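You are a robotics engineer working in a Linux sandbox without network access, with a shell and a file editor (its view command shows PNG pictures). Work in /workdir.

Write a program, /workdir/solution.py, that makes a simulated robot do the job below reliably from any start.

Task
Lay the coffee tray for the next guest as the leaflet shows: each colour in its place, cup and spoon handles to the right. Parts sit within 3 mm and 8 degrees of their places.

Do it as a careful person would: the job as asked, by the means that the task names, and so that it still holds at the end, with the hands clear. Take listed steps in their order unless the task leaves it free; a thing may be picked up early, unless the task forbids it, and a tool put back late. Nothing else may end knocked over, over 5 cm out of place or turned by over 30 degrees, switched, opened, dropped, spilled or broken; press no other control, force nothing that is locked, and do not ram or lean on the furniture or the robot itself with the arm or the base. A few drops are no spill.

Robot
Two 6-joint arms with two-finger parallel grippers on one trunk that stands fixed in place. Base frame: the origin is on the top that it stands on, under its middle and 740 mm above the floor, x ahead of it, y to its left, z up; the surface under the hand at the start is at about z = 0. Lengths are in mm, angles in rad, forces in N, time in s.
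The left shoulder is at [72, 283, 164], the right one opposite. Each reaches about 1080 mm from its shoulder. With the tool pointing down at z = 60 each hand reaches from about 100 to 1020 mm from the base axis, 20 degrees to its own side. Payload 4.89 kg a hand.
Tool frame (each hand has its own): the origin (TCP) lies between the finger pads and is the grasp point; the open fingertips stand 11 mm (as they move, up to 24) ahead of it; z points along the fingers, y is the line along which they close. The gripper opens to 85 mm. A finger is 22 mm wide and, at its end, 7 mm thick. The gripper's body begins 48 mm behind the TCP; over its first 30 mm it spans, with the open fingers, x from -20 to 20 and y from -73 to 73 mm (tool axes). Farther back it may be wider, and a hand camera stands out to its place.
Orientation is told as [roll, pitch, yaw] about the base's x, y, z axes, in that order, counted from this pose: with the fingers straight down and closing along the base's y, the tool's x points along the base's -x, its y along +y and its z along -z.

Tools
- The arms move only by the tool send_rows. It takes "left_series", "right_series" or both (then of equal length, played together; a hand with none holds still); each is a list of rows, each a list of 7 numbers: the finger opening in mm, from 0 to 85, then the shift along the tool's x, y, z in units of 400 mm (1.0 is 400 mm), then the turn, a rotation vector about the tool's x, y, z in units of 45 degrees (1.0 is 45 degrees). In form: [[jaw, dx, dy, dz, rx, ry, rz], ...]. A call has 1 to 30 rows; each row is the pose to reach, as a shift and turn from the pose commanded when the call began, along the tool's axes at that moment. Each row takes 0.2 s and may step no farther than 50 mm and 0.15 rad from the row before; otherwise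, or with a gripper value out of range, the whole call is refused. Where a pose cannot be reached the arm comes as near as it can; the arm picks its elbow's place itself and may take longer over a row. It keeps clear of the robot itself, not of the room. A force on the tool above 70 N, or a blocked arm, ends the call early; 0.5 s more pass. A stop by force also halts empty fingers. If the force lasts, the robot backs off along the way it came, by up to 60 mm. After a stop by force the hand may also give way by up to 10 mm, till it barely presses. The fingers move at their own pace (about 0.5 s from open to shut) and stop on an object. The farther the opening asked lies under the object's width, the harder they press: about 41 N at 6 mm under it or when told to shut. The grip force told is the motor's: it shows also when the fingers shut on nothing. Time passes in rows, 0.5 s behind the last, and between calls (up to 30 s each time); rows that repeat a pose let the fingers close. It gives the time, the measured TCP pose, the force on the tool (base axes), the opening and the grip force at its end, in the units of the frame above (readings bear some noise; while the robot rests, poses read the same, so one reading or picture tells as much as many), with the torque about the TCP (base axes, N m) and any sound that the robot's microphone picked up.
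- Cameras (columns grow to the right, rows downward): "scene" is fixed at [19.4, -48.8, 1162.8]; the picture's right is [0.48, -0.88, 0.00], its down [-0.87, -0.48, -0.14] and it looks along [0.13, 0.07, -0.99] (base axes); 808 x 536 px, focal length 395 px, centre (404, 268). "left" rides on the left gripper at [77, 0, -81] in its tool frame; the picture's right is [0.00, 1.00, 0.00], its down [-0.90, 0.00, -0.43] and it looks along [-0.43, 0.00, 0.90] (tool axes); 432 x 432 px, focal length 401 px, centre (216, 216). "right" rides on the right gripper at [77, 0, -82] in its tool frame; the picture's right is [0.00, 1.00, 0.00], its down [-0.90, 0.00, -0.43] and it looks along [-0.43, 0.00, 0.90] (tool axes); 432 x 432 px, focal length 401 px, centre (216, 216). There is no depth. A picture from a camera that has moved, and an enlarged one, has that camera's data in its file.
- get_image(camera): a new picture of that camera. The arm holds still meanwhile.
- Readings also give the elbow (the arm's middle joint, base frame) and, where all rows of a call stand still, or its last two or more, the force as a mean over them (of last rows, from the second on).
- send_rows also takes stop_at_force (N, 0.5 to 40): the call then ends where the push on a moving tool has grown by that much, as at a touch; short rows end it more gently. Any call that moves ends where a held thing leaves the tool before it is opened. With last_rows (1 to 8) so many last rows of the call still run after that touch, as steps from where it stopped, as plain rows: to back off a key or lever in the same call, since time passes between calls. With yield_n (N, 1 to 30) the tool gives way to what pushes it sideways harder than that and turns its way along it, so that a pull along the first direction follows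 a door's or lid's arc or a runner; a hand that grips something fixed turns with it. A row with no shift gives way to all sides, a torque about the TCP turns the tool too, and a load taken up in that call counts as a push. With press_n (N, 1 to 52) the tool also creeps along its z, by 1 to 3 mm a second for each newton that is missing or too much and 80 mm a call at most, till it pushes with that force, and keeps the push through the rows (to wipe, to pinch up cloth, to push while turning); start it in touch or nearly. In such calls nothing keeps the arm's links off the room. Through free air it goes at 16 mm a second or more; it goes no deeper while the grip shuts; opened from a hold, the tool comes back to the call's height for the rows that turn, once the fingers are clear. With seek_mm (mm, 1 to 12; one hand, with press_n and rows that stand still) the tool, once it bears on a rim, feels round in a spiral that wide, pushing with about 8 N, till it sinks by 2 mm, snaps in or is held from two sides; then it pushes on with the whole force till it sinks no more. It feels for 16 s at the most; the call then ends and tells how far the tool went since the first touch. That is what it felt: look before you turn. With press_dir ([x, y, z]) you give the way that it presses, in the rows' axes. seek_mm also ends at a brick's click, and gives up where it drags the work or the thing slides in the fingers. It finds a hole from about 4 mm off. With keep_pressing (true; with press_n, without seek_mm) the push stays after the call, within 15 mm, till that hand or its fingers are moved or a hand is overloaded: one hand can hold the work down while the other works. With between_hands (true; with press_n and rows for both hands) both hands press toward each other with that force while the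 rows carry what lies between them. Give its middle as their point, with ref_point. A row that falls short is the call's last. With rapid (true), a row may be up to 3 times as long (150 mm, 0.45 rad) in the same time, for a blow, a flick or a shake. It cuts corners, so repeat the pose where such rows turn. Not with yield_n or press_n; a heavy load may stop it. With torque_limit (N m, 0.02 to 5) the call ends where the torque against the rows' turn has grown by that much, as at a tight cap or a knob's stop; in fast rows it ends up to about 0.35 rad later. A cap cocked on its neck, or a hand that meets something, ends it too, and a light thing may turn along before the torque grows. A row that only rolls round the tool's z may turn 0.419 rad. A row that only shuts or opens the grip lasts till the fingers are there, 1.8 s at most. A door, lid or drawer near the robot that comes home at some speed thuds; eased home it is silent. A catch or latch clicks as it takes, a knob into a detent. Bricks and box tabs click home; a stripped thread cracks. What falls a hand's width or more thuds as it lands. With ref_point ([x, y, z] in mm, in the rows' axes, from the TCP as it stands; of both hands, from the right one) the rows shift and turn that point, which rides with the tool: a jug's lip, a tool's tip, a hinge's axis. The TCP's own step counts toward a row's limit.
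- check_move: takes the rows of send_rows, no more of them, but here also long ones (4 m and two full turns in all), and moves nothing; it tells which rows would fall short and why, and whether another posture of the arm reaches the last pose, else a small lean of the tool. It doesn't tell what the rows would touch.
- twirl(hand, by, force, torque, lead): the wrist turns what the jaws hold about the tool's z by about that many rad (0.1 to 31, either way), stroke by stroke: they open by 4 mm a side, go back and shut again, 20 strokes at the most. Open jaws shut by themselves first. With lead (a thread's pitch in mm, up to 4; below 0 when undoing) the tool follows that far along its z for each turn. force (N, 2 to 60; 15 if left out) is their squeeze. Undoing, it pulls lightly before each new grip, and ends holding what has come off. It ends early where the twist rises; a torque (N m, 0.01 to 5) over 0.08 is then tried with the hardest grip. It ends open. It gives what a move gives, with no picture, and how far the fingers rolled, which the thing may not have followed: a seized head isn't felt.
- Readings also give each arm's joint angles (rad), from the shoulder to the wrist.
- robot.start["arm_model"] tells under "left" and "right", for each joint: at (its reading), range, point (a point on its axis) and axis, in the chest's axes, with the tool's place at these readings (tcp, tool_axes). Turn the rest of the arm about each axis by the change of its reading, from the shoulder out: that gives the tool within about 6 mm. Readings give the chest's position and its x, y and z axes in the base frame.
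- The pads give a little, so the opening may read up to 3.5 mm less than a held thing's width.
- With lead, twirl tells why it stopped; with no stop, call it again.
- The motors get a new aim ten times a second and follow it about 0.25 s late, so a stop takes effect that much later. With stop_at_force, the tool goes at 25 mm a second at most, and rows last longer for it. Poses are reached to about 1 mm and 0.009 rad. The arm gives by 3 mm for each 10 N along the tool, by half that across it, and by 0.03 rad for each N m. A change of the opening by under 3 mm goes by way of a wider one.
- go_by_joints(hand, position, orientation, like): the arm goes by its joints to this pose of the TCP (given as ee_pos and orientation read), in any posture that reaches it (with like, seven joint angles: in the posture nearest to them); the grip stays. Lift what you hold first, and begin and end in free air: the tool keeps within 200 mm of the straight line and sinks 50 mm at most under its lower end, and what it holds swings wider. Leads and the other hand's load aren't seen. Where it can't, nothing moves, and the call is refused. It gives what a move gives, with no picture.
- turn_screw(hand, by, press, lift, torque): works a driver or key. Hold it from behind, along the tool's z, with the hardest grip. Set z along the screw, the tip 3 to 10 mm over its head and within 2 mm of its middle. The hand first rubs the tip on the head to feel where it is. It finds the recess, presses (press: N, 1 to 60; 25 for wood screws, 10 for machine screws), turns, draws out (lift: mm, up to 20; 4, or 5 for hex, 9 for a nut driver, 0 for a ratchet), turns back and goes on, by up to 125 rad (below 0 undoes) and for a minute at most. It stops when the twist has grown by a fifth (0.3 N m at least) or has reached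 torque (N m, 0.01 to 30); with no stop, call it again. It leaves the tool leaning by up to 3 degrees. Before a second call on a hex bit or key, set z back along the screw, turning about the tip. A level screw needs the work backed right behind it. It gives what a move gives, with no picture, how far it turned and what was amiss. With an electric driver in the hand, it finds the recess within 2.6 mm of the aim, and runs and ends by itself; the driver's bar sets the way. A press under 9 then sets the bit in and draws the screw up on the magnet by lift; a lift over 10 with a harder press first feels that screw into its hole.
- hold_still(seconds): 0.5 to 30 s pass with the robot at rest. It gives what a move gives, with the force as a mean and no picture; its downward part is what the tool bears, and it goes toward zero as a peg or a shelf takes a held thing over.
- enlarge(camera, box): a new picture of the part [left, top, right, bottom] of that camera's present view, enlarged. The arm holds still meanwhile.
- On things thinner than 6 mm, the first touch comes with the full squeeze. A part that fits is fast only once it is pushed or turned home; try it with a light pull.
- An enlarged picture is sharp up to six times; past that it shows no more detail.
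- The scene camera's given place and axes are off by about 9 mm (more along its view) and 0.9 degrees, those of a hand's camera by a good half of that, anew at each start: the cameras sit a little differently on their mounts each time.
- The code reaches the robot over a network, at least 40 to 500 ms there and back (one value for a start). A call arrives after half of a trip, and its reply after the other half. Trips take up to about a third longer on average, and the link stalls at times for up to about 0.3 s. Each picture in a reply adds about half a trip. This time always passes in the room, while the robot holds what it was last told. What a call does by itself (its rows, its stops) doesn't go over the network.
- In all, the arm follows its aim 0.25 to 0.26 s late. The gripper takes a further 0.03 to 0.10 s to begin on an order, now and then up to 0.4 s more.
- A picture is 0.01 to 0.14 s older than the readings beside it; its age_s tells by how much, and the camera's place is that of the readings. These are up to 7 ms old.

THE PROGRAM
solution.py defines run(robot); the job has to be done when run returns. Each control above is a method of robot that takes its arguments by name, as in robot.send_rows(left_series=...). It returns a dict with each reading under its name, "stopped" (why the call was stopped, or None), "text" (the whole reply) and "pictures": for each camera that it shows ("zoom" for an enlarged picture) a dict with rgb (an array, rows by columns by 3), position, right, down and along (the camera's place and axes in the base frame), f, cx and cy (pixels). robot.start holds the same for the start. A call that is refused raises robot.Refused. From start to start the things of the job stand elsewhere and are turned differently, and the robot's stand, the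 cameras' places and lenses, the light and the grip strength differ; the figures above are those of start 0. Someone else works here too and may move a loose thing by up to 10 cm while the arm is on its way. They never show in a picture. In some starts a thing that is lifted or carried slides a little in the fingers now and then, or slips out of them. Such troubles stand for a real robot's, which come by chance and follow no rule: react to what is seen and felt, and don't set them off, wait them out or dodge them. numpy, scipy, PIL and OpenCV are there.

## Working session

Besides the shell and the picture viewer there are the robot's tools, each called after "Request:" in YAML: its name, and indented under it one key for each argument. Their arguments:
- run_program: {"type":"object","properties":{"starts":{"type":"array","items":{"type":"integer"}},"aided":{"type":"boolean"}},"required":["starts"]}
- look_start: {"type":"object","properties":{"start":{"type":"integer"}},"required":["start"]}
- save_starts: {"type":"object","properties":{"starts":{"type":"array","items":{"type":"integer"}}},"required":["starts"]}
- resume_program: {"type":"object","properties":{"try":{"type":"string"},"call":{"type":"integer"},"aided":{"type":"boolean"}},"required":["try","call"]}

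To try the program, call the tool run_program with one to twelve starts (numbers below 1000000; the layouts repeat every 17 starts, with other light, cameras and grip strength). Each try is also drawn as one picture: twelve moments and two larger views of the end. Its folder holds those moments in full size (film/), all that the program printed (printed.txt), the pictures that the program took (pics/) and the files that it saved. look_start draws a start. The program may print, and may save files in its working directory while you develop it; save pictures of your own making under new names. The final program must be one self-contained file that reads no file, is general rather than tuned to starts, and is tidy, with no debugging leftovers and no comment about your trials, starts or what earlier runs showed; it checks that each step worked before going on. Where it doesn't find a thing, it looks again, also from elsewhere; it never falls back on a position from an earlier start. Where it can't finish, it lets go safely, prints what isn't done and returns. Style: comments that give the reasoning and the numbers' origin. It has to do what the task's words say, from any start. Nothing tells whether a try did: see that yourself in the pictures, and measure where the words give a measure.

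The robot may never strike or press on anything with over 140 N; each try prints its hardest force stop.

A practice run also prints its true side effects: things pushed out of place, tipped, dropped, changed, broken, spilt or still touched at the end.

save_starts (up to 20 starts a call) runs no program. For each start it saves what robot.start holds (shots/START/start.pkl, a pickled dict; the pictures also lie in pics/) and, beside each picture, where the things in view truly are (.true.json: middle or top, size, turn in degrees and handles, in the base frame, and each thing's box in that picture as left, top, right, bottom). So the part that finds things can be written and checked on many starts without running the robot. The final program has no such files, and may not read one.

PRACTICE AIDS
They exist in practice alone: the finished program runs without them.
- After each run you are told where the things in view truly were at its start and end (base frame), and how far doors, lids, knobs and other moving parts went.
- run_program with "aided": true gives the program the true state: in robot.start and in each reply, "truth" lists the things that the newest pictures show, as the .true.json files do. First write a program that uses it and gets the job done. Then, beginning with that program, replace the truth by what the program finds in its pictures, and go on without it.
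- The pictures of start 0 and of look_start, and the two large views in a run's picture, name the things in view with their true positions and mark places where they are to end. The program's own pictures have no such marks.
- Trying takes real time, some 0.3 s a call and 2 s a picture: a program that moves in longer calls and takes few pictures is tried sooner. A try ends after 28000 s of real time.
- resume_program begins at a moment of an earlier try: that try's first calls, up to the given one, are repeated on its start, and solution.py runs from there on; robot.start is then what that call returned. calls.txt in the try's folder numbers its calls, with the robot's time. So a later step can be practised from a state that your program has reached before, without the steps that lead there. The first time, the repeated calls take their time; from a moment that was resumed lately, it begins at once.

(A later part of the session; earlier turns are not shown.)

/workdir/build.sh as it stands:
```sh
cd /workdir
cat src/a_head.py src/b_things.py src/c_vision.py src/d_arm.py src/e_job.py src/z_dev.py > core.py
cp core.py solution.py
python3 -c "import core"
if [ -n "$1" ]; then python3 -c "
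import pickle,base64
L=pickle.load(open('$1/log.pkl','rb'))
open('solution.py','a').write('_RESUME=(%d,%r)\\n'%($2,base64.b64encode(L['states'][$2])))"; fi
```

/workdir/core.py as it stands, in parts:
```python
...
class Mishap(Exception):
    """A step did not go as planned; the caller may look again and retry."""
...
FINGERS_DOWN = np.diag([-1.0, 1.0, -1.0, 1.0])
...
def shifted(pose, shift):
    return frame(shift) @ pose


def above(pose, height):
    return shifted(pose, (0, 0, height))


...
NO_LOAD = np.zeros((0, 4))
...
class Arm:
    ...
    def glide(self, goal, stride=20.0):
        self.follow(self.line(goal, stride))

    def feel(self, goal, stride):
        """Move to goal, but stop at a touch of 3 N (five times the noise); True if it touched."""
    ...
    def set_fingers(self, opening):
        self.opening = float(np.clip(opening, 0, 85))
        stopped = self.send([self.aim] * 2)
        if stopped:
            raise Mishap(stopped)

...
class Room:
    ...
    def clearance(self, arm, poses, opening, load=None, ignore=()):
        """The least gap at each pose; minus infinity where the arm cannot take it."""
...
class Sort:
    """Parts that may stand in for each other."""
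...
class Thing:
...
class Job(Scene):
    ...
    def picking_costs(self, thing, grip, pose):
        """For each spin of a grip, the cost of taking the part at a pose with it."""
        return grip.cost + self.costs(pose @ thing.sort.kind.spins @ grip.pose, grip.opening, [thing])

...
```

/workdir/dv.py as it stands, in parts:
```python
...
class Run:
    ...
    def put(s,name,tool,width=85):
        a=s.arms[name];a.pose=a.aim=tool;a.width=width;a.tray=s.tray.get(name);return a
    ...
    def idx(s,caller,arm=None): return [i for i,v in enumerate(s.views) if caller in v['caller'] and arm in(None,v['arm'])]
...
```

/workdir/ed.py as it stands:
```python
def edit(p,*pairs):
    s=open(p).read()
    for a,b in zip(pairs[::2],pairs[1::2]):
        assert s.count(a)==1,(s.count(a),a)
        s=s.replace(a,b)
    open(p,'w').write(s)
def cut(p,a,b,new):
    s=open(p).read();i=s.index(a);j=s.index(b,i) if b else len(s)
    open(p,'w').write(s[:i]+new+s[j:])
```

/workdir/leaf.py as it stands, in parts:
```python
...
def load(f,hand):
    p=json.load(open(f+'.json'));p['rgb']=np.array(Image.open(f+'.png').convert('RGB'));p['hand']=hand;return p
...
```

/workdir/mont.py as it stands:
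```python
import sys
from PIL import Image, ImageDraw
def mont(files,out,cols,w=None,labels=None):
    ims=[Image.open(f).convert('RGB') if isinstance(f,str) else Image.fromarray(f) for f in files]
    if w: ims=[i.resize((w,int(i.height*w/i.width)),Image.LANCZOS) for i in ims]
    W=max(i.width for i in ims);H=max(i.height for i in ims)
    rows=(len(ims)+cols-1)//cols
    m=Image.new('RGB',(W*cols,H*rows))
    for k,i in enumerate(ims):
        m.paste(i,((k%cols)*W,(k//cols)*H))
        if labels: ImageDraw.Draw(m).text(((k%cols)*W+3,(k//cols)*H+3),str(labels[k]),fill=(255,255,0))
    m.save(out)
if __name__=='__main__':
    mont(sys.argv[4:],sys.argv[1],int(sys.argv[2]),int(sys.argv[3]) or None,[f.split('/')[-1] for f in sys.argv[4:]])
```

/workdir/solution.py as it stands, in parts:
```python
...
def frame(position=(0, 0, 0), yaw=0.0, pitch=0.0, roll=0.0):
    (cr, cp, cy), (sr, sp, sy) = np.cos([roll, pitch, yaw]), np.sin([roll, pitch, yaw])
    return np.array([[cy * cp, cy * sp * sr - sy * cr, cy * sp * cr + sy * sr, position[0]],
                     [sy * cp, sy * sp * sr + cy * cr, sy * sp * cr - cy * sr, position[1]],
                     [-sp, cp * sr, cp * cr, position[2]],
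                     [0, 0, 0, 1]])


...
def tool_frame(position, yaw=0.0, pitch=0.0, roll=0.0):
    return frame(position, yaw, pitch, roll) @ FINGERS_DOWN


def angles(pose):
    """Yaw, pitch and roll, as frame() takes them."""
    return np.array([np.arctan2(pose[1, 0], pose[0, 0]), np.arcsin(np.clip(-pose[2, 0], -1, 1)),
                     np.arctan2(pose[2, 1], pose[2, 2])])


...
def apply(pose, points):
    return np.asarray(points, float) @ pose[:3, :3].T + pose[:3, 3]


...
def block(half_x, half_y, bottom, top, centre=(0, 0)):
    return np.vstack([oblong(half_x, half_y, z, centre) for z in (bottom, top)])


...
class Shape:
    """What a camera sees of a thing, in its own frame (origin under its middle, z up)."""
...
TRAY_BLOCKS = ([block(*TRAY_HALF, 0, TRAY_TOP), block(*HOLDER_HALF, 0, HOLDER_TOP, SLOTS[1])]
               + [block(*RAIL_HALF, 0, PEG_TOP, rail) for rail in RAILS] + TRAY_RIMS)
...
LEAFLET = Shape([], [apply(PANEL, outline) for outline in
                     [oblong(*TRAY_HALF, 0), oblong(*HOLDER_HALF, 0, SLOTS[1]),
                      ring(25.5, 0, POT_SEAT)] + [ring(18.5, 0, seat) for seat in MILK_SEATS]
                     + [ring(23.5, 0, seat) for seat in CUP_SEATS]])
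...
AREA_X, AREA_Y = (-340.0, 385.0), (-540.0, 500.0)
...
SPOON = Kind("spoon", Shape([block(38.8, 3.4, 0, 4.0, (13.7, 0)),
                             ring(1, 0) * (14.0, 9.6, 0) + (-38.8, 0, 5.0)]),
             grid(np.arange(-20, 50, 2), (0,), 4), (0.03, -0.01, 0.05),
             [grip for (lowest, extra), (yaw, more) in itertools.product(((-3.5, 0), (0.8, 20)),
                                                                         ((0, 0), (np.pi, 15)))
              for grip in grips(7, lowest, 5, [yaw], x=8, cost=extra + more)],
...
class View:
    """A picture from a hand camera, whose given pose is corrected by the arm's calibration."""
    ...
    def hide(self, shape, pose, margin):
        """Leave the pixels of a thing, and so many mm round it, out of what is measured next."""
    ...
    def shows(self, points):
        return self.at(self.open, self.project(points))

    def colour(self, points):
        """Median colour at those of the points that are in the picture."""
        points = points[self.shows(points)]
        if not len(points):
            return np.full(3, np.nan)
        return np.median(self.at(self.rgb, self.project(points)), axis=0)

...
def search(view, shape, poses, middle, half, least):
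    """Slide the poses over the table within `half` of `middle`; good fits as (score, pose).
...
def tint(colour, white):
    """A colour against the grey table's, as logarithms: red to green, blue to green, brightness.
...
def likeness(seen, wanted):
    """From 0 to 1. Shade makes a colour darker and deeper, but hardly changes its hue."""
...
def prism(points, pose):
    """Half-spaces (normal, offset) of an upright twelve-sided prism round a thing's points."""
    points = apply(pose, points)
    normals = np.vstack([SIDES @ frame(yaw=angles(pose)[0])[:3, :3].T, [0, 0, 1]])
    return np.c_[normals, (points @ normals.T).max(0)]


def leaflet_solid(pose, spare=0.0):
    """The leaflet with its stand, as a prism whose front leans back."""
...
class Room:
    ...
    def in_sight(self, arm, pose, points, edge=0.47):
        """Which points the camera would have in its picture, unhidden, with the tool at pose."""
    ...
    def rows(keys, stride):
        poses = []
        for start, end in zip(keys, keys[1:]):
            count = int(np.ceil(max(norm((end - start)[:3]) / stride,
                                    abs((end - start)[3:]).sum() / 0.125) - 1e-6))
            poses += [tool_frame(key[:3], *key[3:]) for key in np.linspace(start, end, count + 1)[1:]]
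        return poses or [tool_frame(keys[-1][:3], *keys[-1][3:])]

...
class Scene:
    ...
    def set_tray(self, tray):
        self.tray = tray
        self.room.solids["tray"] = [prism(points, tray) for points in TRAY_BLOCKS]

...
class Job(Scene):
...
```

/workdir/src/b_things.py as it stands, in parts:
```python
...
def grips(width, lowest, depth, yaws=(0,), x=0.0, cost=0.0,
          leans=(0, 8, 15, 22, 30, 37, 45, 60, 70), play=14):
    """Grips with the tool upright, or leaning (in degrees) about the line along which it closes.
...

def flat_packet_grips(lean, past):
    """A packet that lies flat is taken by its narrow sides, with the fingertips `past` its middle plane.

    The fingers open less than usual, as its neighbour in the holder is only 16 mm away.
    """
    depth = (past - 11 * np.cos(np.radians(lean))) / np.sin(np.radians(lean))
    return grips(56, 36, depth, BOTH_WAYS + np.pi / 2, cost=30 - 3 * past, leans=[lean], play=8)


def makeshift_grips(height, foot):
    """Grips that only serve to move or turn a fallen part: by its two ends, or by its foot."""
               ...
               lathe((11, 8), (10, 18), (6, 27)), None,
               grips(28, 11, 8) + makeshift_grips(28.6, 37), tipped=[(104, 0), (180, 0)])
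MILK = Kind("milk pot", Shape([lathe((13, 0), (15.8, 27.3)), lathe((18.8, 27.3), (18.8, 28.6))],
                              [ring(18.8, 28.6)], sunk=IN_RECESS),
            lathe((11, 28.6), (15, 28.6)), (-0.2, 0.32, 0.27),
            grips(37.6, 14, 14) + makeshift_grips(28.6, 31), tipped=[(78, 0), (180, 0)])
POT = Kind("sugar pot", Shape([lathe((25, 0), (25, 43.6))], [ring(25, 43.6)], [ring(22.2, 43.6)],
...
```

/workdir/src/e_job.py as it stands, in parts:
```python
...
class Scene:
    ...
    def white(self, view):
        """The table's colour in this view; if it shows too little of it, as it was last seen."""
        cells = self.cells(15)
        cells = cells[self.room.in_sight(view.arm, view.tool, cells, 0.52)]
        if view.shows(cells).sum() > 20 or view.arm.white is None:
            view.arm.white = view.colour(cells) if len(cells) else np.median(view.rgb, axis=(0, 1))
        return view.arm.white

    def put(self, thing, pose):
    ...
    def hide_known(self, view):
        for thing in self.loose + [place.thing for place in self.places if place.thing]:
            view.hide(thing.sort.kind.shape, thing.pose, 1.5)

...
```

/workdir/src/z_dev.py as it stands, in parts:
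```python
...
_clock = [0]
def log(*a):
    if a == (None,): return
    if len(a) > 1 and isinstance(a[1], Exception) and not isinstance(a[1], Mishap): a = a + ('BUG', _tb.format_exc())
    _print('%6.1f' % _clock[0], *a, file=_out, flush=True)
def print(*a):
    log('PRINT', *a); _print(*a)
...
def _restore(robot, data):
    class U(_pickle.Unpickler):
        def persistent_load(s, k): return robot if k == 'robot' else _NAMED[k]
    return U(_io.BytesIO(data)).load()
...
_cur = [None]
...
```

```bash
cd /workdir && cp -r src src_v5 && python3 - <<'E'
from ed import edit
edit('src/e_job.py','''        cells = self.cells(15)
        cells = cells[self.room.in_sight(view.arm, view.tool, cells, 0.52)]
        if view.shows(cells).sum() > 20 or view.arm.white is None:
            view.arm.white = view.colour(cells) if len(cells) else np.median(view.rgb, axis=(0, 1))
        return view.arm.white
''','''        arm, shown, cells = view.arm, view.open, self.cells(15)
        cells = cells[self.room.in_sight(arm, view.tool, cells, 0.52)]
        # Close up, the tray and the tall packets can hide nearly all the table that is in view.
        self.hide_known(view)
        view.hide(Shape(TRAY_BLOCKS), self.tray, 3)
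        if view.shows(cells).sum() > 20:
            arm.white = view.colour(cells)
        view.open = shown
        return np.median(view.rgb, axis=(0, 1)) if arm.white is None else arm.white
''')
E
sh build.sh && cp final_035.py solution.py && ls -d runs/*/log.pkl | sed 's/_start.*//' | uniq -c
cat > t74.py <<'E'
from dv import *
import sys,builtins
core._out=open('/dev/null','w')
def old_white(self,view):
    cells = self.cells(15)
    cells = cells[self.room.in_sight(view.arm, view.tool, cells, 0.52)]
    if view.shows(cells).sum() > 20 or view.arm.white is None:
        view.arm.white = view.colour(cells) if len(cells) else np.median(view.rgb, axis=(0, 1))
    return view.arm.white
import re
for d in sys.argv[1:]:
    r=Run(d); keys=sorted(r.L['states']); rows=[]
    txt=open(d+'/dev.txt').read()
    laid={int(m[2]):m[1] for m in re.finditer(r'  laid (\D+?(?: \d)?) (\d+) \d\.\d+ ',txt)}
    last={}
    cur=None
    for i,v in enumerate(r.views):
        ks=[k for k in keys if k<v['call']]
        if not ks or not({'inspect','close_in'}&set(v['caller'])): continue
        if ks[-1]!=cur:
            cur=ks[-1]; job=core._restore(r.robot,r.L['states'][cur])
            for a in job.arms: last.setdefault(a.name,[a.white,a.white])
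        arm=[a for a in job.arms if a.name==v['arm']][0]
        arm.pose=arm.aim=v['tool'];arm.width=v['width'];job.arm=arm
        V=View(v['picture'],arm)
        arm.white=last[arm.name][0]; w0=old_white(job,V)
        arm.white=last[arm.name][1]; w1=job.white(V)
        last[arm.name]=[w0,w1]
        if i in laid and 'inspect' in v['caller']:
            p=[p for p in job.places if p.name==laid[i]][0]; k=p.sort.kind
            pose=arm.tray@p.seat
            wt=(0.7,0.7,0.4) if k is SPOON else 1
            c=V.colour(apply(pose,k.patch))
            l=[float(likeness(tint(c,w)*wt,p.sort.tint)) for w in (w0,w1)]
            rows.append((l[0],l[1],i,p.name))
    a=np.array([x[:2] for x in rows])
    builtins.print(d,len(rows),'mean',a.mean(0).round(2),'min',a.min(0).round(2),[(x[3],x[2],round(x[0],2),round(x[1],2)) for x in rows if min(x[:2])<0.2],flush=True)
E
nproc; for d in runs/034_start* runs/036* runs/037*; do echo $d; done | xargs -P 4 -n 2 python3 t74.py 2>&1 | cut -c1-400
```

```text
      1 runs/005
      4 runs/006
      1 runs/007
      1 runs/008
      1 runs/009
      1 runs/010
      1 runs/011
      1 runs/012
      1 runs/013
      4 runs/014
      2 runs/016
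      5 runs/017
      1 runs/019
      1 runs/020
      1 runs/021
      1 runs/022
      4 runs/023
      4 runs/024
     12 runs/025
      7 runs/026
     12 runs/027
      1 runs/028
      1 runs/029
      1 runs/030
      1 runs/031
      1 runs/032
      1 runs/033
     12 runs/034
      4 runs/036
      4 runs/037
2
runs/034_start142 22 mean [0.61 0.65] min [0. 0.] [('capsule 2', 40, 0.11, 0.97), ('capsule 1', 75, 0.0, 0.0), ('capsule 4', 76, 0.0, 0.0), ('cup 1', 78, 0.0, 0.0), ('spoon 1', 79, 0.0, 0.0)]
runs/034_start148 20 mean [0.67 0.69] min [0. 0.] [('milk pot 2', 74, 0.0, 0.0), ('cup 1', 75, 0.0, 0.0), ('spoon 1', 76, 0.0, 0.0)]
runs/034_start146 22 mean [0.67 0.7 ] min [0. 0.] [('capsule 1', 74, 0.0, 0.0), ('capsule 4', 75, 0.0, 0.0), ('cup 1', 77, 0.0, 0.0)]
runs/034_start144 22 mean [0.72 0.76] min [0. 0.] [('capsule 1', 81, 0.0, 0.0), ('capsule 4', 82, 0.0, 0.0), ('cup 1', 84, 0.0, 0.0)]
runs/034_start143 22 mean [0.72 0.74] min [0. 0.] [('capsule 1', 78, 0.0, 0.0), ('capsule 4', 79, 0.0, 0.0), ('cup 1', 81, 0.0, 0.0)]
runs/034_start149 22 mean [0.71 0.71] min [0. 0.] [('capsule 1', 74, 0.0, 0.0), ('cup 1', 77, 0.0, 0.0), ('spoon 1', 78, 0.0, 0.0)]
runs/034_start147 22 mean [0.68 0.72] min [0. 0.] [('capsule 2', 41, 0.01, 0.82), ('capsule 1', 79, 0.0, 0.0), ('capsule 4', 80, 0.0, 0.0), ('cup 1', 82, 0.0, 0.0)]
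runs/034_start145 23 mean [0.64 0.65] min [0. 0.] [('capsule 1', 69, 0.0, 0.0), ('capsule 4', 70, 0.0, 0.0), ('cup 1', 72, 0.0, 0.0), ('spoon 2', 74, 0.0, 0.0)]
runs/034_start150 22 mean [0.68 0.71] min [0. 0.] [('tea packet 3', 36, 0.13, 0.97), ('capsule 1', 78, 0.0, 0.0), ('capsule 4', 79, 0.0, 0.0), ('cup 1', 81, 0.0, 0.0)]
runs/034_start152 23 mean [0.63 0.71] min [0. 0.] [('tea packet 3', 34, 0.07, 0.9), ('capsule 1', 77, 0.0, 0.0), ('capsule 4', 78, 0.0, 0.0), ('cup 1', 80, 0.0, 0.0), ('spoon 1', 81, 0.0, 0.0)]
runs/034_start151 24 mean [0.75 0.76] min [0. 0.] [('capsule 1', 81, 0.0, 0.0), ('capsule 4', 82, 0.0, 0.0), ('cup 1', 84, 0.0, 0.0)]
runs/036_start166 23 mean [0.72 0.71] min [0. 0.] [('capsule 1', 110, 0.0, 0.0), ('capsule 4', 111, 0.0, 0.0), ('cup 1', 113, 0.0, 0.0)]
runs/034_start153 23 mean [0.7  0.71] min [0. 0.] [('capsule 1', 76, 0.0, 0.0), ('capsule 4', 77, 0.0, 0.0), ('cup 1', 79, 0.0, 0.0)]
runs/036_start168 28 mean [0.54 0.55] min [0. 0.] [('milk pot 2', 218, 0.0, 0.0), ('cup 1', 219, 0.0, 0.0), ('tea packet 3', 253, 0.0, 0.0), ('capsule 1', 254, 0.0, 0.0), ('capsule 4', 255, 0.0, 0.0), ('cup 1', 257, 0.0, 0.0), ('spoon 2', 259, 0.0, 0.0)]
runs/036_start167 29 mean [0.57 0.6 ] min [0. 0.] [('tea packet 3', 35, 0.09, 0.79), ('capsule 1', 132, 0.0, 0.0), ('capsule 4', 133, 0.0, 0.0), ('cup 1', 135, 0.0, 0.0), ('spoon 1', 136, 0.0, 0.0), ('tea packet 3', 176, 0.0, 0.0), ('capsule 1', 177, 0.0, 0.0), ('capsule 4', 178, 0.0, 0.0), ('cup 1', 180, 0.0, 0.0)]
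runs/037_start138 24 mean [0.62 0.68] min [0. 0.] [('capsule 2', 75, 0.01, 0.87), ('capsule 1', 136, 0.0, 0.0), ('capsule 4', 137, 0.0, 0.0), ('cup 1', 139, 0.0, 0.0)]
runs/036_start179 23 mean [0.63 0.65] min [0. 0.] [('capsule 1', 94, 0.0, 0.0), ('capsule 4', 95, 0.0, 0.0), ('cup 1', 97, 0.0, 0.0)]
runs/037_start167 23 mean [0.73 0.75] min [0. 0.] [('tea packet 3', 34, 0.11, 0.71), ('capsule 1', 122, 0.0, 0.0), ('capsule 4', 123, 0.0, 0.0), ('cup 1', 125, 0.0, 0.0)]
runs/037_start168 32 mean [0.53 0.59] min [0. 0.] [('capsule 2', 99, 0.0, 0.6), ('capsule 2', 100, 0.02, 0.97), ('capsule 1', 204, 0.0, 0.0), ('capsule 4', 205, 0.0, 0.0), ('cup 1', 207, 0.0, 0.0), ('capsule 1', 232, 0.0, 0.0), ('capsule 4', 233, 0.0, 0.0), ('cup 1', 235, 0.0, 0.0)]
runs/037_start162 28 mean [0.56 0.57] min [0. 0.] [('capsule 1', 239, 0.0, 0.0), ('capsule 4', 240, 0.0, 0.0), ('cup 1', 242, 0.0, 0.0), ('spoon 2', 244, 0.0, 0.0), ('spoon 2', 245, 0.2, 0.24), ('tea packet 3', 393, 0.0, 0.0), ('cup 1', 395, 0.0, 0.0), ('cup 2', 396, 0.21, 0.19)]
```

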